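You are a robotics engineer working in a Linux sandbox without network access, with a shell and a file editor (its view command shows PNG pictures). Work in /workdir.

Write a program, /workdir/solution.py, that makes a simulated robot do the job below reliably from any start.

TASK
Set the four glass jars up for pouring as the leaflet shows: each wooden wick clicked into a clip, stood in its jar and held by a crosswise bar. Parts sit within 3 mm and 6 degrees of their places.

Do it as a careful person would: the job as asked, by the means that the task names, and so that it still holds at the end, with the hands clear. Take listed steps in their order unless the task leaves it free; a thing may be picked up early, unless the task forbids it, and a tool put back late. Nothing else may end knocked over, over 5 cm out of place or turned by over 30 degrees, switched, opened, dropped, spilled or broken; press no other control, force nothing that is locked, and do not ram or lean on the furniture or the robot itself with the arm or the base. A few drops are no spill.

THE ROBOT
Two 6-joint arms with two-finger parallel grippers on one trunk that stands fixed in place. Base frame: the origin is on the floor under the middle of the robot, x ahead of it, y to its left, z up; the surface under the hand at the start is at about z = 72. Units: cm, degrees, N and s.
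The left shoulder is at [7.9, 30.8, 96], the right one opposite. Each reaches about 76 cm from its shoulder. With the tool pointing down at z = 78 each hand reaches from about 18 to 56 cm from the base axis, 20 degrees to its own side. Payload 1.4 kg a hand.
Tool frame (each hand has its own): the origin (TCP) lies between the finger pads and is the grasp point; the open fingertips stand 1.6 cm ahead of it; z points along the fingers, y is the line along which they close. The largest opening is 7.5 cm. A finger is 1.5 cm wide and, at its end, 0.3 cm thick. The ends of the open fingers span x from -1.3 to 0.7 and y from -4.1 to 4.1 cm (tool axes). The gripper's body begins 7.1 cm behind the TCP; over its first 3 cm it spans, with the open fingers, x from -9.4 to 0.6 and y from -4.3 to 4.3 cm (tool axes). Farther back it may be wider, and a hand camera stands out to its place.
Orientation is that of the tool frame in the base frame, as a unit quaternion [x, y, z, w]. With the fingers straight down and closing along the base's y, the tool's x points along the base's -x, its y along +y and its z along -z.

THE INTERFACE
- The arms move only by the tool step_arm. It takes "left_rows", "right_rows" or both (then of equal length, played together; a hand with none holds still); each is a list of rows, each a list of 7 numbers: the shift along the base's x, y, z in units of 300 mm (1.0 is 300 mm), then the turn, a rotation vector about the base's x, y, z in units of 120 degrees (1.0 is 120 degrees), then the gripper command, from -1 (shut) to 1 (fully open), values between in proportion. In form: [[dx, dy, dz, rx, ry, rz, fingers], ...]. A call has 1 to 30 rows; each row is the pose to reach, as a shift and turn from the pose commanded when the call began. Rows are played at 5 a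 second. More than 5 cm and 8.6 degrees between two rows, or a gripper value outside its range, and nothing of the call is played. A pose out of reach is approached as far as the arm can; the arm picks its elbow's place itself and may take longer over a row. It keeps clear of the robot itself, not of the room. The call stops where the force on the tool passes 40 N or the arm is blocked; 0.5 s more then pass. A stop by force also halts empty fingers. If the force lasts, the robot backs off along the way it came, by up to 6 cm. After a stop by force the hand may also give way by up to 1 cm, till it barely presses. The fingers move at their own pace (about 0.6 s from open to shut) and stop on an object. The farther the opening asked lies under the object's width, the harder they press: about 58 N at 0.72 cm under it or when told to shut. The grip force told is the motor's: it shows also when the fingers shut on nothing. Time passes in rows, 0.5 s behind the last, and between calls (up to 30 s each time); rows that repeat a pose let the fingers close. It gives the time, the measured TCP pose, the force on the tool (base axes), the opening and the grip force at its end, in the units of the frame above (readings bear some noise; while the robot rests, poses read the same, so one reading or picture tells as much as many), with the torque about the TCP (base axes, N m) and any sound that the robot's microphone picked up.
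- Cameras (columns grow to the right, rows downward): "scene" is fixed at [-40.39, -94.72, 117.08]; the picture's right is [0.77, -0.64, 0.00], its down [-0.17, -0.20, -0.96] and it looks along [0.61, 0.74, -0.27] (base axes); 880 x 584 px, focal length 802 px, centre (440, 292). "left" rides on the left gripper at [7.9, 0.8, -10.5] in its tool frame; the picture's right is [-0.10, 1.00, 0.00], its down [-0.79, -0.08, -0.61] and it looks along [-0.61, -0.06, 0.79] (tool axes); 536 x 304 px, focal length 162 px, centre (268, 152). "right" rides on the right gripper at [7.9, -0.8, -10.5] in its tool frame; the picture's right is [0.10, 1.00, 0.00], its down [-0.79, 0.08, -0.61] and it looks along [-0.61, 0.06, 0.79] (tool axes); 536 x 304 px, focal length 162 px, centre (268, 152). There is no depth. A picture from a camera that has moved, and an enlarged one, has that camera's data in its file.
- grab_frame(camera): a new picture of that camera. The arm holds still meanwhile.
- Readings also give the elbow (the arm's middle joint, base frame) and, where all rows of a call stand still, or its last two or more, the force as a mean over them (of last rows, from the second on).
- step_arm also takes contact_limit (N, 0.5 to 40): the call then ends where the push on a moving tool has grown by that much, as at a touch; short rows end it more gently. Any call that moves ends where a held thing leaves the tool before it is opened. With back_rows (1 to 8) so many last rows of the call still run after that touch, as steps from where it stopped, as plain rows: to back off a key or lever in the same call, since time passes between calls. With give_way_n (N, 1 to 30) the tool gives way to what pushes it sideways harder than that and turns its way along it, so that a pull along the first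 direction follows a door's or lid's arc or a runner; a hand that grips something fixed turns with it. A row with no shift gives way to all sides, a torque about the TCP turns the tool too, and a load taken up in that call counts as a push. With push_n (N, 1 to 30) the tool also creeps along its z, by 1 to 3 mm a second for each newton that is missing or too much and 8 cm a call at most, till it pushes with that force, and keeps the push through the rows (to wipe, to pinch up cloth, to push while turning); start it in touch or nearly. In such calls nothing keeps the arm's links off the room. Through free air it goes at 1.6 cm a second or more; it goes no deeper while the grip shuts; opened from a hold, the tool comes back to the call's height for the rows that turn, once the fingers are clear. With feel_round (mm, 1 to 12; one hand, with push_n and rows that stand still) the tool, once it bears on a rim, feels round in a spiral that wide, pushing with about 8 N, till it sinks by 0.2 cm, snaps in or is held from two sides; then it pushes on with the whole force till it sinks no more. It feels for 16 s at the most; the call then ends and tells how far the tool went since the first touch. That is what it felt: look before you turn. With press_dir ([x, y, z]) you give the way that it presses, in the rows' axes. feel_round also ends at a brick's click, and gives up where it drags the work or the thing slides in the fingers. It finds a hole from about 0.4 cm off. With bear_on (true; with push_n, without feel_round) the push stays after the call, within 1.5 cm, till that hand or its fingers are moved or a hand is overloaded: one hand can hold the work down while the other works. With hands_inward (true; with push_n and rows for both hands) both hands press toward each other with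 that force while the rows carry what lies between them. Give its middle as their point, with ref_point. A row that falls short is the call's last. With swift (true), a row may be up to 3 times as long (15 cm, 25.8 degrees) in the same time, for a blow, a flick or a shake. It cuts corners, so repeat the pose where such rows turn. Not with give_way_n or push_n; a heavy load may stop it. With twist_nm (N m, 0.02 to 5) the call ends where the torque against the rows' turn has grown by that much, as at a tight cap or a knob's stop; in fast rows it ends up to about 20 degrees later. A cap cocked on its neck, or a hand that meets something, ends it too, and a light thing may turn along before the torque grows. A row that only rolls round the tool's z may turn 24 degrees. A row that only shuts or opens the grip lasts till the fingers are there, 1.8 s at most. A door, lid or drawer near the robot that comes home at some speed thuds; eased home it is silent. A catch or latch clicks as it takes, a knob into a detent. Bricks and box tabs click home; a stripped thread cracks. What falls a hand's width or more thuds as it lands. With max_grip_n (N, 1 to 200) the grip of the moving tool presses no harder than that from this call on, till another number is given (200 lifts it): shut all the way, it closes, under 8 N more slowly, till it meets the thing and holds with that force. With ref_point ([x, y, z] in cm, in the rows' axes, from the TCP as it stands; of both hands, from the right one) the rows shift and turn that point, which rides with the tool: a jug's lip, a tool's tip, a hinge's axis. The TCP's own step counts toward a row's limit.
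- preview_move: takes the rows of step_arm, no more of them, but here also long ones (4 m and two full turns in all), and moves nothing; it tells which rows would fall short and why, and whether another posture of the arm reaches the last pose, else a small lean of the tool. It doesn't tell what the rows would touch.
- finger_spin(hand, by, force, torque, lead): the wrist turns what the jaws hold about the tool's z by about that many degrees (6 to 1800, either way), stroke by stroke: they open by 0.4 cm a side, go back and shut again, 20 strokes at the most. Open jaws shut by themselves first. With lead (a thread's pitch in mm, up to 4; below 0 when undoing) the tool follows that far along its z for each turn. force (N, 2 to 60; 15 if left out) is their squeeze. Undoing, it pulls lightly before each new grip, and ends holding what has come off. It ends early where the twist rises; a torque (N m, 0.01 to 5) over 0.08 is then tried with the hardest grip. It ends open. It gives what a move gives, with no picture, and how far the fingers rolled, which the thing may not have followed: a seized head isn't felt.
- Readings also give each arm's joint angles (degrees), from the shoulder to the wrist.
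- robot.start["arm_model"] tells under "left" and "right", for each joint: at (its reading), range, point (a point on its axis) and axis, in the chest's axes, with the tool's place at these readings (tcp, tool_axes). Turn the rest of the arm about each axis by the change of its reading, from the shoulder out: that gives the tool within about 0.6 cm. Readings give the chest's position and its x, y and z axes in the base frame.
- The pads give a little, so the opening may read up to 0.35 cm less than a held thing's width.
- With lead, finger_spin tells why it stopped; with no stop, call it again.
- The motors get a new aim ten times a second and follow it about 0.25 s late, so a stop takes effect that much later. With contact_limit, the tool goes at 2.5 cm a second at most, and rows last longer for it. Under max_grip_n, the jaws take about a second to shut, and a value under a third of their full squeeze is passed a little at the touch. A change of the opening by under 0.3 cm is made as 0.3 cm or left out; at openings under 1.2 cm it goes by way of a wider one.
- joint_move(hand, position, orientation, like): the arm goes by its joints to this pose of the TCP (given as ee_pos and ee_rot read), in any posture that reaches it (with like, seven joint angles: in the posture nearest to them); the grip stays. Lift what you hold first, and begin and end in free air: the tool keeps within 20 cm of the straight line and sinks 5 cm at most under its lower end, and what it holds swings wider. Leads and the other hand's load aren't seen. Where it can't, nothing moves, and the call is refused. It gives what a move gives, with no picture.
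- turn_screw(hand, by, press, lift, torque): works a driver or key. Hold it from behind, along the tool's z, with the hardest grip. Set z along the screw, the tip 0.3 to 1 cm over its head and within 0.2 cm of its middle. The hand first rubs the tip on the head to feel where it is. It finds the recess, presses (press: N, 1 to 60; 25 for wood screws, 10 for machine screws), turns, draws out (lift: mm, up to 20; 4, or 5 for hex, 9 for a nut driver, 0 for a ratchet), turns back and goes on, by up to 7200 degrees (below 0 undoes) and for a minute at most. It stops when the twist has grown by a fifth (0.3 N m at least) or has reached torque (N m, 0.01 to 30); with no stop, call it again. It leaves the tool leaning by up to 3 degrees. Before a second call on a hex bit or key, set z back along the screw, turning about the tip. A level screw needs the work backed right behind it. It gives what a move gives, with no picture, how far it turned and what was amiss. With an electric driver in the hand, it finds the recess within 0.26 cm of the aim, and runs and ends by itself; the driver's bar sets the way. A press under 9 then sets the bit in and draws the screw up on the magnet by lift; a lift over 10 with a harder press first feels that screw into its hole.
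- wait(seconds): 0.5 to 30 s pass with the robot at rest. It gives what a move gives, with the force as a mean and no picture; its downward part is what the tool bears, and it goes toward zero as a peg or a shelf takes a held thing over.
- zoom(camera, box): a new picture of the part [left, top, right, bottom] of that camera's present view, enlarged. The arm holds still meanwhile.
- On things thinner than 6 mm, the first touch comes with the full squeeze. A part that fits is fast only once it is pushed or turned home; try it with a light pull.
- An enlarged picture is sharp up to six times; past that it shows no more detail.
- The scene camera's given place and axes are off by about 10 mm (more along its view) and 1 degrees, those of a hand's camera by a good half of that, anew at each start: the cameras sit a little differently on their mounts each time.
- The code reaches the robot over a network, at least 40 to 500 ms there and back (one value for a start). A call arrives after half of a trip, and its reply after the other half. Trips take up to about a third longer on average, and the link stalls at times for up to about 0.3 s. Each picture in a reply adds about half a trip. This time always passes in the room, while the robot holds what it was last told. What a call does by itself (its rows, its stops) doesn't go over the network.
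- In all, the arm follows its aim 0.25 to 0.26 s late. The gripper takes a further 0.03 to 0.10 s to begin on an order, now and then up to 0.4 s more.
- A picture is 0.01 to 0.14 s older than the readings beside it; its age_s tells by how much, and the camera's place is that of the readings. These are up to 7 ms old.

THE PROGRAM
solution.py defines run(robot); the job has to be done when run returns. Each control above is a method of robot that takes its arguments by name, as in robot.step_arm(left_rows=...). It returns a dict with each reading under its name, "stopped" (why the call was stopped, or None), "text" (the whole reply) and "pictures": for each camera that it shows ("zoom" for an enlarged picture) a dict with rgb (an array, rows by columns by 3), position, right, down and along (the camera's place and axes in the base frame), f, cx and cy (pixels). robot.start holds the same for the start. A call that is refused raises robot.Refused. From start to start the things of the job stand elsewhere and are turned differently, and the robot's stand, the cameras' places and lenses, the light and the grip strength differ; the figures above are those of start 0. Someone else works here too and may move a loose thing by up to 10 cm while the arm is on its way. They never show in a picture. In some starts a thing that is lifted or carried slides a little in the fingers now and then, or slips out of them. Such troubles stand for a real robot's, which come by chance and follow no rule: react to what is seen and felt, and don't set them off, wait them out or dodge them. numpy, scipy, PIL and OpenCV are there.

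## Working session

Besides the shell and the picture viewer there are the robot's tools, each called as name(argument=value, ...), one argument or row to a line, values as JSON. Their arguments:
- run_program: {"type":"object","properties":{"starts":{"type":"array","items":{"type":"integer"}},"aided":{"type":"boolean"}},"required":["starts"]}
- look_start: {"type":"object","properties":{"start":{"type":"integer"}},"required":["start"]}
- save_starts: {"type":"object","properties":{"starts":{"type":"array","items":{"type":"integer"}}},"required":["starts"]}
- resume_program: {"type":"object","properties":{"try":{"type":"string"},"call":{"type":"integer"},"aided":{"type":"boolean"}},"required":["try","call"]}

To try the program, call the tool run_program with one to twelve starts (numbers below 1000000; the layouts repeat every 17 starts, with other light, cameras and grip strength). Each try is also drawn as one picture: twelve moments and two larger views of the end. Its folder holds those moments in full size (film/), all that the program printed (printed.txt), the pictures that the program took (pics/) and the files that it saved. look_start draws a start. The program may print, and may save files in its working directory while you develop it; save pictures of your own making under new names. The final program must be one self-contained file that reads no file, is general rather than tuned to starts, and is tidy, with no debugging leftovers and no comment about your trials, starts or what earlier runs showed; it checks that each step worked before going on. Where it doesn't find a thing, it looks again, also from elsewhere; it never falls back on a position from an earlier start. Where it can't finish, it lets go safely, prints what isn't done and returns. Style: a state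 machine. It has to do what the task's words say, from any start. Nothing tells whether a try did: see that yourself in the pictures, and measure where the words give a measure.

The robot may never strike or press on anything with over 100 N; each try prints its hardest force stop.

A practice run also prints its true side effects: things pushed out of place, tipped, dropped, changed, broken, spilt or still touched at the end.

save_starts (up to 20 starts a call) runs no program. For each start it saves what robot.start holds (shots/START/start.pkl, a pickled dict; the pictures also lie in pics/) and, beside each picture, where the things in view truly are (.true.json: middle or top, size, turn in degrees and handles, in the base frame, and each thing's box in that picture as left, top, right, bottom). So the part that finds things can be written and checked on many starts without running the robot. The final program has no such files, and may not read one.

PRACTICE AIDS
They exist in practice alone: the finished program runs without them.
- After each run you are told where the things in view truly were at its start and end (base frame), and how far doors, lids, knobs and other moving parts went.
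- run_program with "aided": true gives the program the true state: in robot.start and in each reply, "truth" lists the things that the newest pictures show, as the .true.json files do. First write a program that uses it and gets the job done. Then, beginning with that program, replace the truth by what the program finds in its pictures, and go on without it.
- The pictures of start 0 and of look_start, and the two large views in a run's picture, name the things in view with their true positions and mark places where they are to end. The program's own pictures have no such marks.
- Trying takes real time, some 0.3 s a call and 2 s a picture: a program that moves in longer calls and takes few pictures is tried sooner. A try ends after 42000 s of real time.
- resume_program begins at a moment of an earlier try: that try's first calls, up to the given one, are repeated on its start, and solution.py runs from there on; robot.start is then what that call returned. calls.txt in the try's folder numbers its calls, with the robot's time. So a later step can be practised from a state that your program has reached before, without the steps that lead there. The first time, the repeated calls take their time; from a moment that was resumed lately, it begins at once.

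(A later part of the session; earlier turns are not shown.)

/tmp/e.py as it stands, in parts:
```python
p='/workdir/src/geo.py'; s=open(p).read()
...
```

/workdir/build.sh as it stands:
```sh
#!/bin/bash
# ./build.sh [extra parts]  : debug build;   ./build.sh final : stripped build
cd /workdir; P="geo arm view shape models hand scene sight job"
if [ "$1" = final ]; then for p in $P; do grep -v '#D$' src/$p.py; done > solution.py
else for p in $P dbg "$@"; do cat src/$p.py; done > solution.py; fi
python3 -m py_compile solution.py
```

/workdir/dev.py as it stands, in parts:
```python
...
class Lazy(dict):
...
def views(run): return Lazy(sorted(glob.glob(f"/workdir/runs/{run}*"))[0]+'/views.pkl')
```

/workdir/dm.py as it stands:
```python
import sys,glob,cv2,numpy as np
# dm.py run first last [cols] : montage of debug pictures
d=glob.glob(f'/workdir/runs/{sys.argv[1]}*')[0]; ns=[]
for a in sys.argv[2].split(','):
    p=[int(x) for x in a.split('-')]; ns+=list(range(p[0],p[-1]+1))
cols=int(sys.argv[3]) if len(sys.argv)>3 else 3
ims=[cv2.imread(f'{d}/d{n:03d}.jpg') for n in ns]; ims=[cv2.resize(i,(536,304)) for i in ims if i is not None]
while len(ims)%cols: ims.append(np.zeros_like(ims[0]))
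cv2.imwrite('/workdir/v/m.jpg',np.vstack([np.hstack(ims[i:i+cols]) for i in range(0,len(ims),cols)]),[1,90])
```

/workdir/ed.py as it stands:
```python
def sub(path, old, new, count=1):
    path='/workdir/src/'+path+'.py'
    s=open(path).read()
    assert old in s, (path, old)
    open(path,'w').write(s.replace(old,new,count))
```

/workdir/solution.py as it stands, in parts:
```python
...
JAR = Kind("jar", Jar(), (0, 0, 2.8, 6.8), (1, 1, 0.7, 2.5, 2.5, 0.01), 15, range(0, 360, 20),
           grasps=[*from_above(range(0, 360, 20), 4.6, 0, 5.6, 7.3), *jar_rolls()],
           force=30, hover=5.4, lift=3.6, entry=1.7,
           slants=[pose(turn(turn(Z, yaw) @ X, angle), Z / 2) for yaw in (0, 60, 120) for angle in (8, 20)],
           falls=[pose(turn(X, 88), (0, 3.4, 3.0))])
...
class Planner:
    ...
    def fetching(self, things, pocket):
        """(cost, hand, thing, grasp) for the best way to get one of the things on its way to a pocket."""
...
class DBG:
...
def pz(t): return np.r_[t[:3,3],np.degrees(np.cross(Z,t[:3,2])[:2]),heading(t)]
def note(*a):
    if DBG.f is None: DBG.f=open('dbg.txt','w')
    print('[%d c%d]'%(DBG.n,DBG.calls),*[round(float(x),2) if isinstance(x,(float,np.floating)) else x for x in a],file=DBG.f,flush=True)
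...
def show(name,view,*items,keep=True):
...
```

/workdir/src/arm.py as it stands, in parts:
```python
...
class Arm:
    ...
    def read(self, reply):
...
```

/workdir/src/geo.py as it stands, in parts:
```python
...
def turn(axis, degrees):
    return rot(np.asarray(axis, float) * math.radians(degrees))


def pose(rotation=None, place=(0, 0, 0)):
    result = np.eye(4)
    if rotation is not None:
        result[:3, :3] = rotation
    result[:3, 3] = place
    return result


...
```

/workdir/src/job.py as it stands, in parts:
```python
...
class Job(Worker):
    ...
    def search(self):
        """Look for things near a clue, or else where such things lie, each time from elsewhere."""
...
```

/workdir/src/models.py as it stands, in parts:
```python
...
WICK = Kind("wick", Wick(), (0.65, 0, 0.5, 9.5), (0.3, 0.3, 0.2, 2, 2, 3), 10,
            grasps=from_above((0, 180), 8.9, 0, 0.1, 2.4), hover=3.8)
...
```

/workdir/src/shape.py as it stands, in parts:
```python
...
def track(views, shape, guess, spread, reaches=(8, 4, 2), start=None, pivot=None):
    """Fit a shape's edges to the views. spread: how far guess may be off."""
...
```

```bash
cd /workdir; f=runs/042_start136/dbg.txt; grep -n "==\|TROUBLE" $f | awk '{printf "%s ", $0; if (NR%4==0) print ""}' | sed -n '8,200p' | cut -c1-200 | tail -42; n=$(grep -n "not seen in the hand" $f | head -1 | cut -d: -f1); sed -n "$((n-24)),$((n+22))p" $f | grep -v "  miss" | cut -c1-200
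```

```text
196:[76 c137] == choose 158.2 198:[76 c137] == fetch 158.2 209:[79 c145] == deliver 173.9 212:[80 c146] == install 173.9 
229:[86 c160] == inspect 193.4 233:[88 c162] == choose 193.4 235:[88 c162] == pull 193.4 253:[94 c175] == deliver 213.3 
257:[97 c178] == click 213.3 317:[112 c216] == deliver 258.1 323:[115 c219] == set_down 258.1 341:[122 c233] == choose 275.1 
343:[122 c233] == fetch 275.1 361:[126 c244] == deliver 296.2 366:[129 c247] == install 296.2 404:[142 c276] == inspect 331.3 
411:[144 c279] == choose 333.4 413:[144 c279] == pull 333.4 431:[150 c292] == deliver 352.6 435:[153 c295] == click 352.6 
476:[164 c321] == deliver 381.6 482:[167 c324] == set_down 381.6 497:[173 c336] == choose 397.5 499:[173 c336] == fetch 397.5 
516:[177 c346] == deliver 417.0 521:[180 c349] == install 417.0 553:[191 c374] == inspect 447.5 560:[193 c377] == choose 449.5 
562:[193 c377] == pull 449.5 582:[199 c392] == deliver 471.6 586:[202 c395] TROUBLE the wick is not seen in the hand 587:[202 c395] == recover 471.6 
590:[203 c398] == resume 476.0 591:[203 c398] == deliver 476.0 595:[206 c401] == click 476.0 694:[232 c456] == deliver 533.8 
699:[235 c459] == install 533.8 740:[247 c492] == inspect 578.5 747:[249 c495] == choose 580.7 749:[249 c495] == pull 580.7 
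766:[255 c508] == deliver 597.6 770:[258 c511] TROUBLE the wick is not seen in the hand 771:[258 c511] == recover 597.6 774:[259 c514] == resume 601.9 
775:[259 c514] == deliver 601.9 779:[262 c517] == click 601.9 787:[266 c522] TROUBLE the wick is not seen in the hand 788:[266 c522] == recover 604.7 
792:[267 c527] == resume 612.8 793:[267 c527] == search 612.8 815:[278 c537] == resume 614.6 816:[278 c537] == choose 614.6 
817:[278 c537] == search 614.6 831:[286 c544] == resume 624.0 832:[286 c544] == choose 624.0 833:[286 c544] == search 624.0 
845:[294 c552] == resume 636.0 846:[294 c552] == choose 636.0 847:[294 c552] == search 636.0 870:[305 c563] == resume 649.9 
871:[305 c563] == choose 649.9 872:[305 c563] == search 649.9 888:[313 c570] == resume 658.5 889:[313 c570] == choose 658.5 
890:[313 c570] == search 658.5 907:[321 c578] == resume 670.9 908:[321 c578] == choose 670.9 909:[321 c578] == search 670.9 
927:[330 c587] == resume 683.9 928:[330 c587] == choose 683.9 929:[330 c587] == search 683.9 942:[339 c595] == resume 689.9 
943:[339 c595] == choose 689.9 944:[339 c595] == search 689.9 958:[347 c603] == resume 703.6 959:[347 c603] == choose 703.6 
960:[347 c603] == search 703.6 982:[355 c611] == resume 716.1 983:[355 c611] == choose 716.1 984:[355 c611] == search 716.1 
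998:[365 c620] == resume 724.0 999:[365 c620] == choose 724.0 1000:[365 c620] == search 724.0 1010:[373 c628] == resume 738.6 
1011:[373 c628] == choose 738.6 1012:[373 c628] == search 738.6 1031:[382 c637] == resume 750.6 1032:[382 c637] == choose 750.6 
1033:[382 c637] == search 750.6 1043:[391 c645] == resume 758.0 1044:[391 c645] == choose 758.0 1045:[391 c645] == search 758.0 
1060:[399 c653] == resume 770.9 1061:[399 c653] == choose 770.9 1063:[399 c653] == fetch 770.9 1082:[404 c664] == deliver 792.9 
1085:[405 c665] == install 792.9 1106:[412 c681] == inspect 815.3 1116:[415 c685] == choose 817.3 1118:[415 c685] == fetch 817.3 
1133:[419 c695] == deliver 834.2 1136:[420 c696] == install 834.2 1160:[428 c713] == inspect 857.4 1170:[431 c717] == choose 859.4 
1172:[431 c717] == fetch 859.4 1189:[435 c727] == deliver 875.3 1193:[436 c728] == set_down 875.3 1211:[443 c742] == choose 890.1 
1213:[443 c742] == fetch 890.1 1227:[446 c750] == deliver 905.5 1230:[447 c751] == install 905.5 1254:[455 c768] == inspect 927.5 
1264:[458 c772] == choose 929.5 1265:[458 c772] == review 929.5 1293:[467 c784] == choose 937.5 1294:[467 c784] == finish 937.5 
[193 c377] == pull 449.5
[193 c377] travel left [27. 42. 98.  0.  0. 30.] height 88.28 q [-30.   4. 102.  75.  89.  -2.]
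[193 c378] travel right [ 49.07 -22.33  85.5    0.02 -32.86   0.03] height 87.0 q [ 10.  25. 107.  17.  95.   6.]
[194 c380] anchor right mat 0.58 154 [-0.01 -0.53  0.36  0.52  0.52  0.25] fix [-0.22  0.72  0.49 -3.9   1.26  2.71]
[195 c382] anchor right mat 0.58 154 [ 0.08 -0.13 -0.03  0.21  0.31 -0.01] fix [-0.22  0.19  0.85 -3.46  0.62  2.81]
[196 c384] anchor right mat 0.59 160 [-0.11  0.15  0.02 -0.23 -0.23  0.06] fix [-0.14  0.07  0.82 -3.18  0.41  2.96]
[197 c385] anchor right mat 0.57 160 [0.   0.   0.   0.   0.02 0.  ] fix [-0.26  0.22  0.84 -3.38  0.6   2.76]
[197 c385] steer 0.11 [-0.08  0.08]
[197 c386]   trim [-0.08  0.08] [-0.12 -0.13] [-0.08 -0.01 -0.    0.08  0.06  0.02] -1.53
[197 c387]   trim [-0.11 -0.01] [-0.  -0.2] [ 0.09  0.01  0.01 -0.36  0.03  0.01] -1.45
[197 c388]   trim [0.05 0.08] [-0.09  0.13] [-0.04 -0.    0.    0.   -0.02 -0.01] -1.39
[198 c389] anchor right mat 0.55 160 [-0.01 -0.05  0.02 -0.05 -0.07 -0.17] fix [-0.26  0.22  0.85 -3.36  0.59  2.76]
[198 c389] steer 0.05 [ 0.05 -0.  ]
[198 c389] grasp error [-0.    0.03  0.13 -0.26 -0.47 -0.22]
[199 c392] anchor right mat 0.6 151 [ 0.03 -0.08 -0.02  0.1  -0.06 -0.03] fix [-0.27  0.17  0.87 -3.41  0.74  2.88]
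[199 c392] == deliver 471.6
[200 c393] load wick 0.42 100 [-0.01  0.01 -0.01  0.16  0.05  0.1 ] in hand [ 0.14  0.01  0.06 -0.19  0.52  0.01] width 0.02
[201 c394] clip on wick 0.16 [ 0.27 -0.04 -0.27 -0.01 -0.07  0.34]
[202 c395] load wick 0.43 100 [-0.    0.03 -0.    0.27  0.06  0.02] in hand [ 0.13  0.03  0.06 -0.24  0.53  0.14] width 0.02
[202 c395] TROUBLE the wick is not seen in the hand
[202 c395] == recover 471.6
[203 c398] load wick 0.55 100 [ 0.01 -0.05 -0.   -0.05 -0.02  0.13] in hand [ 0.12 -0.05  0.07 -0.03  0.44 -0.14] width 0.02
[203 c398] == resume 476.0
[203 c398] == deliver 476.0
[204 c399] load wick 0.54 100 [ 0.01  0.   -0.    0.07  0.01  0.02] in hand [ 0.12 -0.05  0.08 -0.11  0.45 -0.11] width 0.02
[205 c400] clip on wick 0.19 [-0.26 -0.03 -0.02  0.3   0.    0.21]
[206 c401] load wick 0.54 100 [ 0.01 -0.   -0.   -0.01 -0.01 -0.  ] in hand [ 0.11 -0.05  0.09 -0.09  0.44 -0.12] width 0.02
[206 c401] == click 476.0
[206 c401] travel right [ 42.56 -22.18  86.24   0.26 -33.22   0.47] height 86.24 q [ 14.  12. 124.  12.  97.   8.]
[207 c403] anchor right mat 0.59 167 [ 0.17 -0.08  0.03  0.21  0.24  0.27] fix [-0.24  0.09  0.84 -3.47  0.68  2.95]
[207 c404]   flatten 0.65 0.63 [ 42.85 -22.41  73.11   0.99   0.85   0.68] [ 43.09 -22.39  72.8    0.25  -0.04   0.52]
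[208 c404] find clip 0.65 0 [ 0.5  -0.16 -0.91 -0.47 -0.26 -0.09] at [ 43.09 -22.39  72.8    0.25  -0.04   0.52]
[209 c405] tip -0.05 15.0 -15.0
[210 c406] load wick 0.54 100 [-0.01 -0.03 -0.01 -0.28  0.02 -0.  ] in hand [ 0.12 -0.07  0.09  0.13  0.46 -0.27] width 0.02
[210 c408]   flatten 0.67 0.64 [ 43.1  -22.56  72.85   0.9    0.36   0.37] [ 43.14 -22.56  72.8    0.46   0.08   0.26]
[211 c408] find clip 0.67 0 [ 0.05 -0.16 -0.    0.22  0.12 -0.26] at [ 43.14 -22.56  72.8    0.46   0.08   0.26]
[211 c408] steer 0.21 [-0.08  0.19]
[211 c409]   trim [-0.08  0.19] [-0.32 -0.  ] [-0.18 -0.04  0.02  0.03  0.09  0.01] -1.39
[211 c410]   flatten 0.67 0.64 [ 43.06 -22.48  72.86   0.81   0.36   0.43] [ 43.12 -22.48  72.8    0.42   0.04   0.3 ]
```

```bash
cd /workdir && f=runs/042_start136/dbg.txt; sed -n "749,815p" $f | grep -v "  miss\|trim" | cut -c1-190; python dm.py 042_start136 200,203,256,258,259,265,266,267,268 3
```

```text
[249 c495] == pull 580.7
[249 c495] travel right [ 49.07 -27.73  85.5    0.01 -19.6    0.03] height 87.0 q [ 2. 35. 88. 39. 89. -2.]
[250 c497] anchor right mat 0.64 165 [ 0.51 -1.08 -0.16  0.15 -0.55  0.09] fix [-0.6   1.04  0.7  -2.96  1.46  3.06]
[251 c499] anchor right mat 0.64 168 [ 0.01  0.1  -0.05  0.15  0.02  0.2 ] fix [-0.1  -0.04  0.54 -3.51  1.28  3.03]
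[252 c501] anchor right mat 0.63 168 [ 0.02  0.09  0.01 -0.01 -0.1   0.04] fix [-0.09  0.06  0.49 -3.49  1.08  2.89]
[253 c502] anchor right mat 0.63 168 [-0.    0.    0.02 -0.05  0.01 -0.03] fix [-0.07  0.14  0.5  -3.59  1.08  2.85]
[253 c502] steer 0.21 [0.18 0.11]
[254 c505] anchor right mat 0.64 168 [-0.03  0.04 -0.   -0.09  0.05  0.04] fix [-0.07  0.14  0.52 -3.58  1.14  2.86]
[254 c505] steer 0.1 [-0.05  0.09]
[254 c505] grasp error [-0.03  0.12  0.14 -0.26  0.22  0.17]
[255 c508] anchor right mat 0.63 166 [ 0.04 -0.04 -0.04  0.06 -0.03 -0.02] fix [-0.1   0.19  0.52 -3.52  1.21  2.79]
[255 c508] == deliver 597.6
[256 c509] load wick 0.51 98 [-0.03  0.07  0.    0.13  0.06 -0.42] in hand [ 0.02  0.07  0.14  0.02 -0.16  0.44] width 0.02
[257 c510] clip on wick 0.21 [-0.23  0.01 -0.   -0.43  0.4   0.83]
[258 c511] load wick 0.45 98 [-0.06 -0.02 -0.01 -0.15  0.13 -0.1 ] in hand [ 0.07  0.04  0.13  0.2  -0.03  0.48] width 0.02
[258 c511] TROUBLE the wick is not seen in the hand
[258 c511] == recover 597.6
[259 c514] load wick 0.49 98 [ 0.04 -0.07  0.   -0.05 -0.08  0.98] in hand [-0.02 -0.    0.16 -0.25 -0.24 -0.5 ] width 0.02
[259 c514] == resume 601.9
[259 c514] == deliver 601.9
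[260 c515] load wick 0.42 98 [ 0.09 -0.01  0.02  0.04 -0.24 -0.1 ] in hand [-0.1  -0.01  0.17 -0.26 -0.48 -0.39] width 0.02
[261 c516] clip on wick 0.29 [ 0.   -0.02 -0.01  0.69 -0.13  0.3 ]
[262 c517] load wick 0.46 98 [ 0.09 -0.01  0.02  0.04 -0.25 -0.1 ] in hand [-0.11 -0.01  0.17 -0.25 -0.49 -0.39] width 0.02
[262 c517] == click 601.9
[262 c517] travel right [ 42.55 -27.45  86.15   0.02 -19.14   0.4 ] height 86.15 q [  4.  21. 108.  35.  90.   0.]
[263 c519] anchor right mat 0.63 180 [ 0.05 -0.13  0.    0.1  -0.   -0.16] fix [-0.06  0.15  0.48 -3.55  1.17  2.83]
[263 c520]   flatten 0.67 0.65 [ 42.82 -27.71  73.21   0.55   1.19   0.13] [ 43.05 -27.7   72.8    0.13  -0.06   0.08]
[264 c520] find clip 0.67 0 [ 0.42 -0.22 -0.83 -1.44 -0.96 -0.73] at [ 43.05 -27.7   72.8    0.13  -0.06   0.08]
[265 c521] tip -0.2 15.0 -15.0
[266 c522] load wick 0.44 98 [-0.02 -0.01 -0.01  0.    0.12 -0.41] in hand [-0.08 -0.02  0.17 -0.12 -0.37  0.  ] width 0.02
[266 c522] TROUBLE the wick is not seen in the hand
[266 c522] == recover 604.7
[267 c525] load wick 0.43 98 [ 0.05  0.01  0.01  0.09 -0.1  -0.17] in hand [-0.15 -0.    0.18 -0.28 -0.59 -0.2 ] width 0.02
[267 c527] == resume 612.8
[267 c527] == search 612.8
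[267 c527] travel right [ 38.19 -26.32  95.99   0.    -9.95   0.  ] height 91.65 q [ 6. 15. 92. 66. 90.  3.]
[268 c529] anchor right mat 0.63 208 [ 0.14 -0.1  -0.17  0.09 -0.02  0.2 ] fix [-0.01  0.02  0.48 -3.56  1.12  3.01]
[268 c530]   flatten 0.18 0.13 [ 49.73 -15.88  72.78  -1.75   0.19   4.6 ] [ 49.8  -15.66  72.8   -0.02   0.     4.93]
[269 c530] find wick 0.18 0 [ 0.73  1.27  0.   -0.02  0.    4.9 ] at [ 49.8  -15.66  72.8   -0.02   0.     4.93]
[269 c531]   flatten 0.15 0.15 [ 50.17 -21.69  72.78   0.71  -0.58  -0.05] [ 50.24 -21.7   72.8    0.22  -0.01  -0.53]
[270 c531] find wick 0.15 0 [ 1.18  0.63 -0.    0.22 -0.01 -0.56] at [ 50.24 -21.7   72.8    0.22  -0.01  -0.53]
[270 c532]   flatten 0.59 0.59 [ 49.74 -27.69  72.8    0.21   0.07   0.56] [ 49.73 -27.69  72.8    0.2    0.01   0.2 ]
[271 c532] find wick 0.59 0 [0.66 0.04 0.   0.2  0.01 0.17] at [ 49.73 -27.69  72.8    0.2    0.01   0.2 ]
[276 c537] survey centre [ 42.57 -27.53  72.  ]
[276 c537]   flatten 0.75 0.59 [ 34.78 -22.18  72.76   5.87   0.24   0.25] [ 34.78 -22.32  72.8    0.08   0.03   0.37]
[276 c537]   flatten 0.73 0.71 [ 34.77 -16.86  72.75   2.13   0.14   0.05] [ 34.76 -16.93  72.8    0.11   0.04   0.08]
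[276 c537]   flatten 0.65 0.6 [ 35.46 -29.94  72.97   0.1   -1.16  35.81] [ 35.49 -29.95  72.8   -0.01  -0.02  35.67]
[276 c537]   flatten 0.65 0.6 [ 35.62 -30.14  72.82  -6.23  -5.69  35.95] [ 35.49 -29.95  72.8   -0.02  -0.02  35.67]
[276 c537]   flatten 0.44 0.29 [ 36.89 -37.62  72.28 -13.34  -1.18   0.32] [ 36.92 -37.49  72.    -0.01   0.     0.08]
[276 c537]   flatten 0.41 0.35 [ 32.26 -19.42  72.38   5.14  -4.82  90.54] [ 32.07 -19.66  72.8    0.08   0.04  90.16]
[276 c537] scan bar 0.75 [ 34.78 -22.18  72.76   5.87   0.24   0.25]
[276 c537] scan bar 0.73 [ 34.76 -16.93  72.8    0.11   0.04   0.08]
[276 c537] scan bar 0.65 [ 35.49 -29.95  72.8   -0.02  -0.02  35.67]
[277 c537]   flatten 0.55 0.58 [ 43.18 -27.66  72.71   0.48  -0.67 176.62] [ 43.13 -27.67  72.8    0.04  -0.02 178.33]
[277 c537] scan clip 0.62 [ 42.72 -27.66  73.69   0.99   0.81  -1.58]
[278 c537] == resume 614.6
```

View /workdir/v/m.jpg

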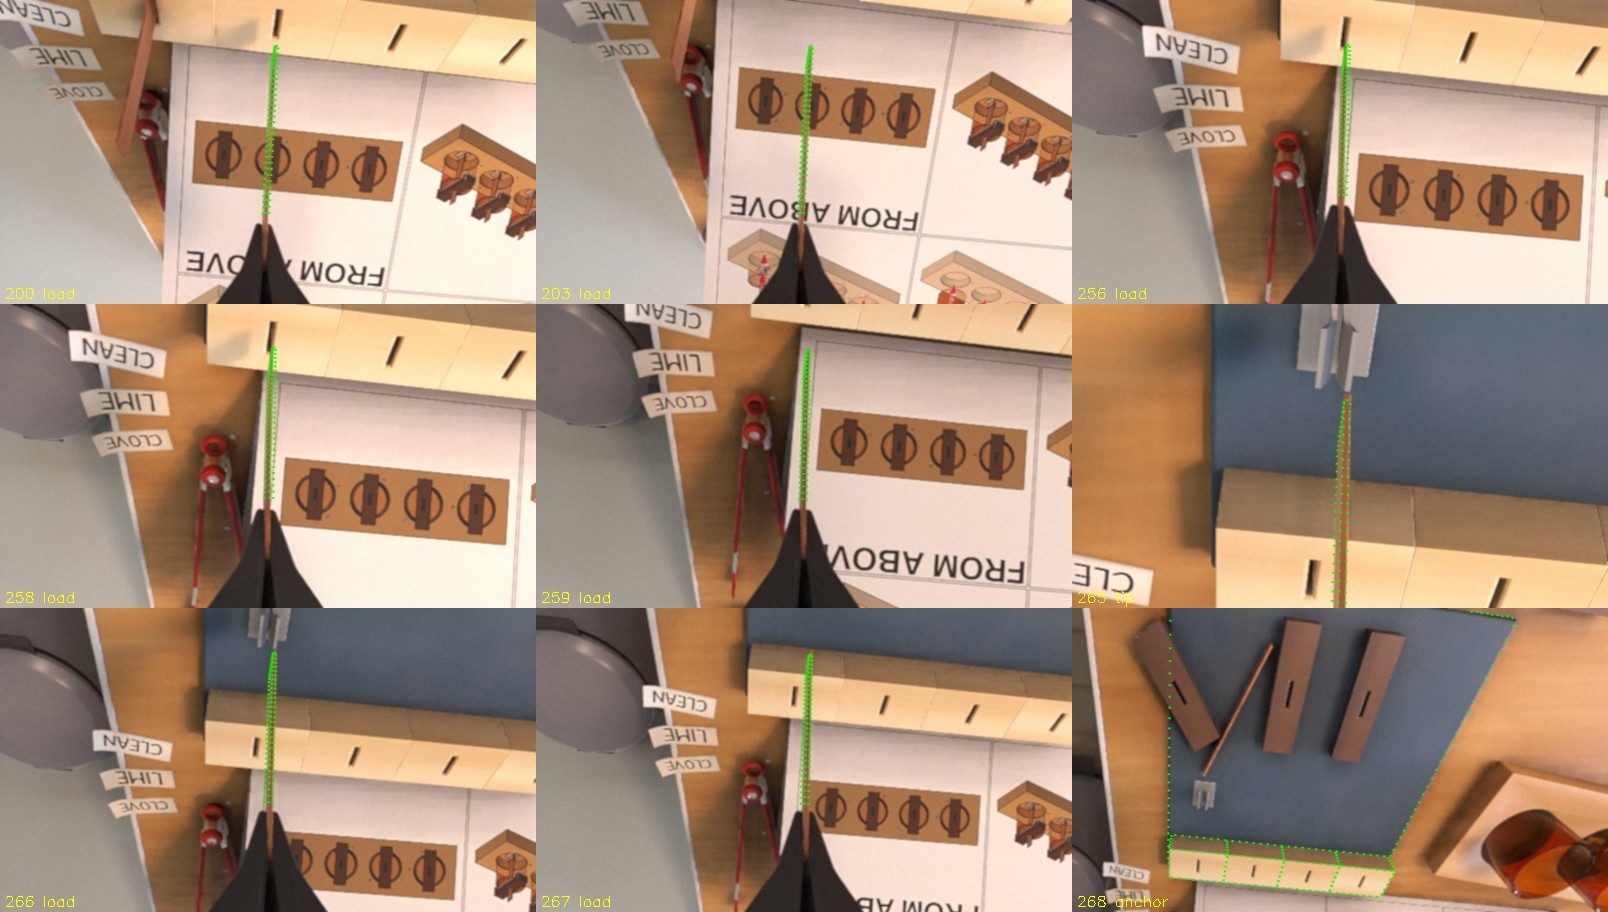

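```bash
cd /workdir && cat > an_load.py <<'E'
import glob,re,sys,numpy as np
np.set_printoptions(precision=3,suppress=True,linewidth=200)
R={}
for d in sorted(glob.glob('runs/03[3-9]_*')+glob.glob('runs/04*')):
    try: L=open(d+'/dbg.txt').read().split('\n')
    except: continue
    for l in L:
        m=re.search(r'^\[(\d+) c\d+\] load (wick|clipped wick|bar|jar|clip) ([\d.]+) .*width (\S+)',l)
        if m: R.setdefault(m[2],[]).append((float(m[3]),d[5:],int(m[1]),float(m[4])))
for k,v in R.items():
    s=np.array([x[0] for x in v]); w=np.array([x[3] for x in v]); print(k,len(s),np.percentile(s,[0,.5,2,10,50,100]),'width',np.percentile(w,[0,1,50,99,100])); print('   ',sorted(v)[:10])
E
python an_load.py; grep -h "TROUBLE" runs/03[3-9]_*/dbg.txt runs/04*/dbg.txt | sed 's/^.*TROUBLE //' | cut -c1-70 | sort | uniq -c | sort -rn; grep -n "def warmth" -A8 src/view.py; grep -n "def gripper_blocks" -A14 src/*.py; grep -n "def hide" -A12 src/view.py
```

```text
jar 1130 [0.61 0.63 0.67 0.71 0.77 0.91] width [5.43 5.45 5.48 5.56 5.56]
    [(0.61, '033_start53', 69, 5.45), (0.61, '035_start63', 60, 5.48), (0.62, '037_start86', 67, 5.48), (0.63, '033_start56', 29, 5.48), (0.63, '038_start101', 89, 5.46), (0.63, '040_start108', 68, 5.46), (0.63, '040_start108', 93, 5.46), (0.63, '041_start114', 29, 5.55), (0.64, '033_start57', 85, 5.49), (0.64, '037_start86', 23, 5.5)]
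wick 1151 [0.42 0.45 0.51 0.59 0.71 0.87] width [0.   0.   0.02 0.04 0.04]
    [(0.42, '042_start136', 200, 0.02), (0.42, '042_start136', 260, 0.02), (0.43, '042_start136', 202, 0.02), (0.43, '042_start136', 267, 0.02), (0.44, '042_start136', 266, 0.02), (0.45, '038_start89', 151, 0.03), (0.45, '042_start136', 258, 0.02), (0.46, '035_start70', 235, 0.02), (0.46, '042_start136', 262, 0.02), (0.47, '038_start92', 344, 0.02)]
clipped wick 2767 [0.51 0.56 0.58 0.62 0.7  0.83] width [0.   0.   0.02 0.04 0.04]
    [(0.51, '042_start128', 275, 0.02), (0.52, '040_start119', 231, 0.0), (0.53, '041_start127', 239, 0.02), (0.54, '033_start53', 263, 0.02), (0.54, '042_start138', 129, 0.03), (0.55, '033_start53', 214, 0.02), (0.55, '034_start61', 275, 0.02), (0.55, '038_start94', 295, 0.02), (0.55, '040_start119', 281, 0.02), (0.55, '042_start136', 237, 0.02)]
bar 1319 [0.52 0.59 0.62 0.67 0.73 0.87] width [0.79  1.047 2.12  2.14  2.15 ]
    [(0.52, '042_start138', 358, 2.14), (0.57, '033_start53', 403, 2.13), (0.58, '033_start52', 305, 2.11), (0.58, '033_start53', 326, 2.13), (0.58, '034_start59', 437, 2.13), (0.58, '036_start81', 339, 2.13), (0.59, '033_start53', 390, 2.13), (0.59, '033_start56', 289, 2.13), (0.59, '040_start114', 529, 2.1), (0.6, '033_start52', 275, 2.11)]
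clip 21 [0.62 0.62 0.62 0.62 0.65 0.69] width [0.68 0.68 0.7  0.72 0.72]
    [(0.62, '034_start59', 342, 0.69), (0.62, '034_start61', 231, 0.72), (0.62, '039_start95', 219, 0.7), (0.63, '039_start95', 221, 0.7), (0.65, '034_start59', 345, 0.69), (0.65, '036_start78', 232, 0.68), (0.65, '036_start78', 235, 0.68), (0.65, '039_start106', 237, 0.7), (0.65, '039_start106', 242, 0.7), (0.65, '040_start112', 249, 0.71)]
     26 the bar does not sit right
     13 a bar is not where it was
      9 the bar does not come down on the table
      6 the wick did not click
      6 the clipped wick does not sit right
      3 the wick is not seen in the hand
      3 the bar does not go down to its place
      2 the right hand does not come to its place
      2 the left arm stopped in row 6 (left hand): the held thing left the too
      2 the clipped wick does not come down on the table
      2 a clipped wick is not where it was
      1 the left arm stopped in row 9 (left hand): the held thing left the too
      1 a clip is not where it was
43:    def warmth(self, pixels):
44-        """How much redder than blue the picture is at these pixels."""
45-        return sample(self.soft(0.8), pixels) @ (1, 0, -1)
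46-
47-
48-def sample(image, pixels):
49-    """The image's values at an array of pixels."""
50-    flat = np.asarray(pixels, np.float32).reshape(-1, 2)
51-    count = len(flat)
src/models.py:179:def gripper_blocks(width):
src/models.py-180-    """The convex parts of a gripper, in its tool frame."""
src/models.py-181-    sections = [(1.62, -0.6, 0.25), (0.66, -1.4, 0.42), (-1.19, -2.7, 0.75), (-5.34, -5.4, 2.5), (-7.1, -6.6, 3.0)]
src/models.py-182-    blocks = [cuboid(-9.4, 0.65, -4.8, 4.8, -10.5, -7.0)]
src/models.py-183-    for side in (-1, 1):
src/models.py-184-        rings = [rectangle(x, 0.66, side * width / 2, side * (width / 2 + thick), z) for z, x, thick in sections]
src/models.py-185-        blocks += [np.vstack(pair) for pair in zip(rings, rings[1:])]
src/models.py-186-    return blocks
src/models.py-187-
src/models.py-188-
src/models.py-189-def hand_points(width):
src/models.py-190-    """Points all over a gripper, its camera and its wrist, in the tool frame."""
src/models.py-191-    points = []
src/models.py-192-    for z in (1.5, 0.6, -0.5, -1.6, -2.8, -4.2, -5.6):
src/models.py-193-        far, thick = (np.interp(-z, [-1.62, 1.19, 5.34], sizes) for sizes in ([-0.6, -2.7, -5.4], [0.25, 0.75, 2.5]))
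30:    def hide(self, corners, margin=0.1):
31-        """Leave out what a convex body covers."""
32-        corners = corners[(corners - self.eye[:3, 3]) @ self.eye[:3, 2] > 0.5]
33-        if len(corners) > 2:
34-            hull = cv2.convexHull(np.clip(self.project(corners), -9999, 9999).round().astype(np.int32))
35-            cv2.fillConvexPoly(self.hidden, hull, 1)
36-            cv2.polylines(self.hidden, [hull], True, 1, 1 + 2 * round(margin * float(self.scale(corners.mean(0)))))
37-
38-    def soft(self, blur):
39-        if blur not in self.blurs:
40-            self.blurs[blur] = cv2.GaussianBlur(self.tone, (0, 0), blur)
41-        return self.blurs[blur]
42-
```

```bash
cd /workdir && cat > an_null.py <<'E'
from dev import *
import re
from multiprocessing import Pool
def job(r):
    out=[]
    if not os.path.exists(r+'/views.pkl'): return out
    ns=[(int(m[1]),float(m[2])) for m in (re.search(r'^\[(\d+) c\d+\] load wick ([\d.]+)',l) for l in open(r+'/dbg.txt')) if m]
    V=Lazy(r+'/views.pkl')
    for n,s in ns[::2] if '136' not in r else ns:
        v,name,items=V[n]
        if name!='load': continue
        P=items[0][1]; eye=v.eye[:3,3]; nulls=[]
        for a in (-3.5,3.5):
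            G=pose(None,eye)@pose(turn(Z,a*2.2))@pose(None,-eye)@P
            nulls.append(track([v],WICK.shape,G,(0.15,0.1,0.15,0.7,1.0,0.7),(10,6,3,2)).score)
        out.append((s,*nulls,r[5:],n))
    return out
if __name__=='__main__':
    with Pool(2) as p: res=sum(p.map(job,sorted(glob.glob('runs/04*'))),[])
    N=np.array([x[1:3] for x in res]).ravel(); print(len(N),np.percentile(N,[5,50,75,90,95,99,100]))
    for x in sorted(res,key=lambda x:-max(x[1:3]))[:6]: print(*x)
E
time python an_null.py; f=runs/042_start132/dbg.txt; grep -n "TROUBLE\|RESULT.*False" $f runs/042_start139/dbg.txt runs/042_start133/dbg.txt | cut -c1-160; python an_off.py 042; python an_bar.py 042 | tail -9
```

```text
434 [0.1  0.18 0.22 0.25 0.29 0.37 0.46]
0.67 0.45996130038218763 0.13669817340721163 040_start117 252
0.68 0.38753451285246554 0.1798567500139792 041_start122 100
0.75 0.38667541533620775 0.11677381219829777 041_start120 92
0.66 0.3804205274601285 0.18299485893745682 040_start109 95
0.76 0.3720937004877123 0.22659493782436338 042_start129 95
0.72 0.3693011503241208 0.1459665182049282 040_start116 95
runs/042_start132/dbg.txt:770:[246 c518] RESULT clipped wick 2 [ 0.25  0.23 -0.  ] 0.28 0.26 False
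runs/042_start132/dbg.txt:776:[248 c521] RESULT clipped wick 2 [0.22 0.23 0.  ] 0.41 0.29 False
runs/042_start132/dbg.txt:779:[249 c522] TROUBLE the clipped wick does not sit right
runs/042_start132/dbg.txt:1223:[382 c805] RESULT clipped wick 2 [-0.05  0.24  0.  ] 1.51 0.15 False
runs/042_start132/dbg.txt:1232:[385 c809] RESULT clipped wick 2 [-0.04  0.23  0.  ] 1.42 0.27 False
runs/042_start132/dbg.txt:1235:[386 c810] TROUBLE the bar does not sit right
runs/042_start139/dbg.txt:1145:[369 c739] RESULT clipped wick 3 [ 0.24 -0.06 -0.  ] 0.31 0.02 False
runs/042_start139/dbg.txt:1154:[372 c743] RESULT clipped wick 3 [ 0.23 -0.06  0.  ] 0.4 0.08 False
runs/042_start139/dbg.txt:1157:[373 c744] TROUBLE the bar does not sit right
runs/042_start133/dbg.txt:777:[259 c503] TROUBLE a bar is not where it was
('clipped wick', 'left') 33 mean [0.001 0.018 0.    0.002 0.01  0.012] sd [0.056 0.045 0.    0.046 0.039 0.034] >0.22: 0
   after-before [-0.     0.008] [0.036 0.019] corr with landed z 0.059882043159446174 [ 0.063 -0.001]
('clipped wick', 'right') 17 mean [0.044 0.023 0.    0.032 0.008 0.021] sd [0.087 0.067 0.    0.058 0.05  0.024] >0.22: 1
   after-before [0.012 0.015] [0.042 0.031] corr with landed z -0.036943854879583356 [-0.065  0.013]
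('jar', 'left') 48 mean [-0.026  0.008 -0.009  0.     0.     0.   ] sd [0.047 0.05  0.037 0.    0.    0.   ] >0.22: 0
('under bar', 'left') 38 mean [0.001 0.014 0.    0.    0.    0.   ] sd [0.071 0.045 0.    0.    0.    0.   ] >0.22: 1
('under bar', 'right') 12 mean [0.059 0.05  0.    0.    0.    0.   ] sd [0.071 0.084 0.    0.    0.    0.   ] >0.22: 1
y 0.1 0.2 8 0.08 0.09
042_start132 [370 c778 right 2 pre [-0.04 -0.07] [-0.04 -0.07  0.  ] steers [-0.89  0.34] [ 0.28 -0.15] [ 0.1  -0.13] [-0.27  0.05] [-0.11  0.05] | d 3 post [-0.05  0.24] [-0.05  0.24  0.  ]
042_start139 [358 c716 left 3 pre [-0.07  0.  ] [-0.07  0.    0.  ] steers [-0.17 -0.08] [-0.02  0.05] [ 0.23 -0.05] [0.15 0.04] | d 2 post [ 0.24 -0.06] [ 0.24 -0.06 -0.  ]
---
0 45 disp [0.01 0.  ] [0.04 0.03] fail 0 E [-0.01  0.02] [0.06 0.07]
1 5 disp [0.09 0.07] [0.14 0.14] fail 2 E [ 0.02 -0.05] [0.17 0.11]
left joint miss [-0.02 -0.02 -0.02 -0.04  0.02  0.01] [0.07 0.17 0.21 0.21 0.1  0.1 ] cm [0.03 0.01 0.03] [0.06 0.06 0.08] rest [-0.04  0.  ] [0.05 0.06]
right joint miss [-0.02 -0.26  0.01 -0.16 -0.07  0.04] [0.07 0.26 0.46 0.35 0.16 0.12] cm [0.09 0.08 0.23] [0.07 0.09 0.12] rest [-0.09 -0.06] [0.11 0.04]
seated [-0.01  0.02  0.4   0.09  0.22  0.01] [0.08 0.06 0.11 0.19 0.38 0.16]
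real	0m6.622s
user	0m5.881s
sys	0m2.223s
```

```bash
cd /workdir && cat > an_tails.py <<'E'
import glob,re,sys,numpy as np
np.set_printoptions(precision=2,suppress=True,linewidth=200)
R={}
for d in sorted(glob.glob('runs/03[6-9]_*')+glob.glob('runs/04*')):
    try: L=open(d+'/dbg.txt').read().split('\n')
    except: continue
    st=None; disc={}
    for l in L:
        m=re.search(r'== (\w+)',l)
        if m: st=m[1]
        m=re.search(r'^\[(\d+) c\d+\] (anchor \w+ \w+|find (?:clipped wick|\w+)|clip on (?:clipped wick|wick)|calibrate|tie|scan (?:clipped wick|\w+)) (?:left |right )?([\d.]+) ',l)
        if m:
            k=m[2]
            if k.startswith('anchor'): k='anchor '+k.split()[2]+' '+st
            if k.startswith('find'): k+=' '+st
            R.setdefault(k,[]).append((float(m[3]),d[5:8]+'_'+d[14:],int(m[1])))
for k,v in sorted(R.items()):
    s=np.array([x[0] for x in v]); print('%-28s'%k,'%5d'%len(s),np.percentile(s,[0,.5,2,10,50,100]),*['%.2f:%s:%d'%x for x in sorted(v)[:3]])
E
python an_tails.py
```

```text
anchor jig click                 6 [0. 0. 0. 0. 0. 0.] 0.00:038_92:265 0.00:038_92:305 0.00:038_92:349
anchor jig fetch               180 [0.   0.   0.15 0.59 0.69 0.84] 0.00:037_81:380 0.00:038_94:348 0.00:040_111:325
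anchor jig inspect             948 [0.55 0.59 0.62 0.65 0.72 0.84] 0.55:037_86:149 0.56:037_86:301 0.57:037_86:86
anchor jig install            5789 [0.55 0.59 0.62 0.66 0.73 0.86] 0.55:037_86:292 0.56:037_86:84 0.57:037_86:300
anchor jig review              296 [0.58 0.59 0.63 0.66 0.73 0.85] 0.58:037_86:375 0.59:041_123:329 0.60:040_116:393
anchor jig search              314 [0.59 0.62 0.63 0.66 0.73 0.82] 0.59:041_123:68 0.61:040_110:69 0.62:036_73:70
anchor jig set_down            441 [0.32 0.34 0.37 0.54 0.7  0.8 ] 0.32:036_81:378 0.34:036_81:296 0.34:036_81:373
anchor mat click               296 [0.39 0.42 0.52 0.59 0.67 0.82] 0.39:038_92:348 0.41:041_126:241 0.43:038_92:304
anchor mat explore              73 [0.6  0.6  0.61 0.63 0.68 0.77] 0.60:038_92:4 0.61:040_119:6 0.62:039_102:4
anchor mat fetch               480 [0.38 0.39 0.5  0.6  0.68 0.82] 0.38:042_134:351 0.39:041_120:257 0.39:041_126:300
anchor mat pull               1749 [0.54 0.57 0.58 0.61 0.67 0.81] 0.54:039_106:96 0.55:042_136:198 0.56:036_79:91
anchor mat search               38 [0.57 0.58 0.59 0.63 0.68 0.77] 0.57:038_92:425 0.60:042_136:295 0.62:042_136:348
anchor mat set_down            584 [0.   0.   0.   0.52 0.67 0.81] 0.00:036_75:216 0.00:036_75:219 0.00:036_81:284
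calibrate                      151 [0.34 0.35 0.38 0.74 0.78 0.85] 0.34:038_95:0 0.36:038_95:0 0.37:038_95:0
clip on clipped wick           474 [0.56 0.57 0.59 0.63 0.67 0.75] 0.56:037_87:238 0.56:039_92:271 0.57:038_92:445
clip on wick                   298 [0.15 0.15 0.18 0.2  0.26 0.39] 0.15:042_133:202 0.15:042_134:206 0.16:042_136:201
find bar fetch                1444 [0.13 0.32 0.63 0.68 0.75 0.86] 0.13:037_87:382 0.18:038_100:320 0.18:042_133:259
find bar inspect               314 [0.39 0.4  0.58 0.61 0.68 0.77] 0.39:037_98:350 0.39:040_115:289 0.41:037_98:352
find bar review                294 [0.55 0.57 0.58 0.61 0.68 0.76] 0.55:039_107:385 0.57:036_81:675 0.57:038_92:551
find bar search                  4 [0.29 0.29 0.29 0.3  0.33 0.45] 0.29:037_81:455 0.32:037_87:384 0.33:036_82:277
find bar set_down              128 [0.57 0.6  0.64 0.68 0.74 0.86] 0.57:040_116:318 0.62:042_133:302 0.63:040_109:334
find clip click               3057 [0.43 0.62 0.64 0.67 0.72 0.85] 0.43:038_92:423 0.61:038_92:378 0.61:042_134:274
find clip fetch                 16 [0.63 0.63 0.64 0.66 0.69 0.75] 0.63:039_106:233 0.66:039_106:235 0.66:039_95:217
find clip set_down               5 [0.68 0.68 0.68 0.69 0.71 0.73] 0.68:039_106:243 0.71:036_78:236 0.71:039_95:225
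find clipped wick fetch        607 [0.5  0.53 0.57 0.62 0.73 0.81] 0.50:040_114:331 0.51:040_110:302 0.53:040_109:336
find clipped wick inspect      654 [0.43 0.46 0.48 0.52 0.61 0.77] 0.43:040_119:362 0.44:040_114:298 0.45:037_87:325
find clipped wick install      312 [0.53 0.54 0.56 0.59 0.65 0.73] 0.53:040_119:353 0.53:042_138:290 0.54:040_113:317
find clipped wick review       294 [0.42 0.44 0.46 0.49 0.57 0.69] 0.42:040_119:374 0.44:042_138:342 0.45:037_86:379
find clipped wick search         3 [0.55 0.55 0.55 0.56 0.6  0.64] 0.55:040_110:304 0.60:040_114:333 0.64:040_114:350
find clipped wick set_down     158 [0.62 0.62 0.62 0.66 0.74 0.81] 0.62:038_97:247 0.62:040_114:262 0.62:040_119:125
find jar fetch                 862 [0.63 0.65 0.68 0.73 0.78 0.87] 0.63:040_109:22 0.64:037_86:21 0.64:039_107:87
find jar inspect               317 [0.41 0.42 0.46 0.71 0.78 0.88] 0.41:040_116:308 0.42:037_87:329 0.42:040_115:324
find jar review                  1 [0.47 0.47 0.47 0.47 0.47 0.47] 0.47:042_138:340
find jar search                  1 [0.19 0.19 0.19 0.19 0.19 0.19] 0.19:036_77:82
find wick search                19 [0.14 0.14 0.14 0.17 0.21 0.59] 0.14:042_136:298 0.15:042_136:270 0.18:042_136:269
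scan bar                       393 [0.57 0.6  0.62 0.66 0.74 0.86] 0.57:040_119:12 0.60:036_82:283 0.60:038_92:10
scan clip                      311 [0.57 0.57 0.58 0.61 0.69 0.81] 0.57:040_110:318 0.57:040_110:326 0.57:040_110:345
scan clipped wick                6 [0.56 0.56 0.56 0.56 0.57 0.64] 0.56:040_110:317 0.57:040_110:309 0.57:040_114:338
scan jar                       732 [0.63 0.66 0.72 0.76 0.82 0.89] 0.63:040_108:36 0.64:040_108:17 0.64:042_138:18
tie                             73 [0.64 0.64 0.65 0.71 0.81 0.88] 0.64:038_97:5 0.65:036_81:7 0.65:040_119:7
```

```bash
cd /workdir && cat > /tmp/e.py <<'E'
from ed import sub
sub('sight','''        seen = fit.score > (0.5 if kind is JAR else 0.45)
''','''        seen = fit.score > {JAR: 0.5, WICK: 0.3}.get(kind, 0.42)  # a bare wick is seen edge-on, as a mere line
''')
sub('job','''            cost, hand, self.thing, self.grasp = self.planner.fetching(things, self.pocket)
''','''            hand, self.thing, self.grasp = self.planner.fetching(things, self.pocket)[1:]
''')
sub('job',"self.thing.kind.name, cost, pz(","self.thing.kind.name, pz(")
E
python /tmp/e.py && ./build.sh final && awk 'length>120' solution.py; grep -c "note(\|show(\|#D\|DBG\|Spy" solution.py; cp -r src old/src_ctx14b; grep -n "def recover" -A24 solution.py | head -30; grep -n "^class Kind" -B1 solution.py
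```

```text
0
2132:    def recover(self):
2133-        """After trouble: see what the hand still holds, and get it clear."""
2134-        hand, trouble = self.hand, self.trouble
2135-        self.rounds[self.step] += 1
2136-        if self.rounds[self.step] > self.PATIENCE + 8 or self.scene.jig is None:
2137-            return self.finish
2138-        if self.thing:
2139-            self.thing.tried.append(self.grasp)
2140-        hand.relax()
2141-        if hand.load and not isinstance(trouble, Slip):
2142-            hand.go(raised(hand.place, np.clip(TABLE + 13 - hand.carried[2, 3], 0.5, 4)), speed=4, free=False)
2143-            seen = hand.gripping and self.sight.see_load(hand)
2144-            if seen and self.rounds[self.step] <= self.PATIENCE + 4:
2145-                return self.relocate if isinstance(trouble, Astray) else self.resume
2146-            if seen or hand.gripping and hand.grasp.width > 0.6:
2147-                return self.put_back
2148-        if hand.load:
2149-            hand.load.place = hand.carried
2150-            self.lose(hand.load)
2151-            hand.load = None
2152-        hand.grip(min(max(hand.opening, hand.width + 1.2, 2.4), Arm.FULL))
2153-        hand.go(raised(hand.place, max(TABLE + 15 - hand.place[2, 3], 1)), speed=7)
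2154-        return self.relocate if isinstance(trouble, Astray) else self.resume
2155-
2156-    def relocate(self):
910-@dataclass(eq=False)
911:class Kind:
```

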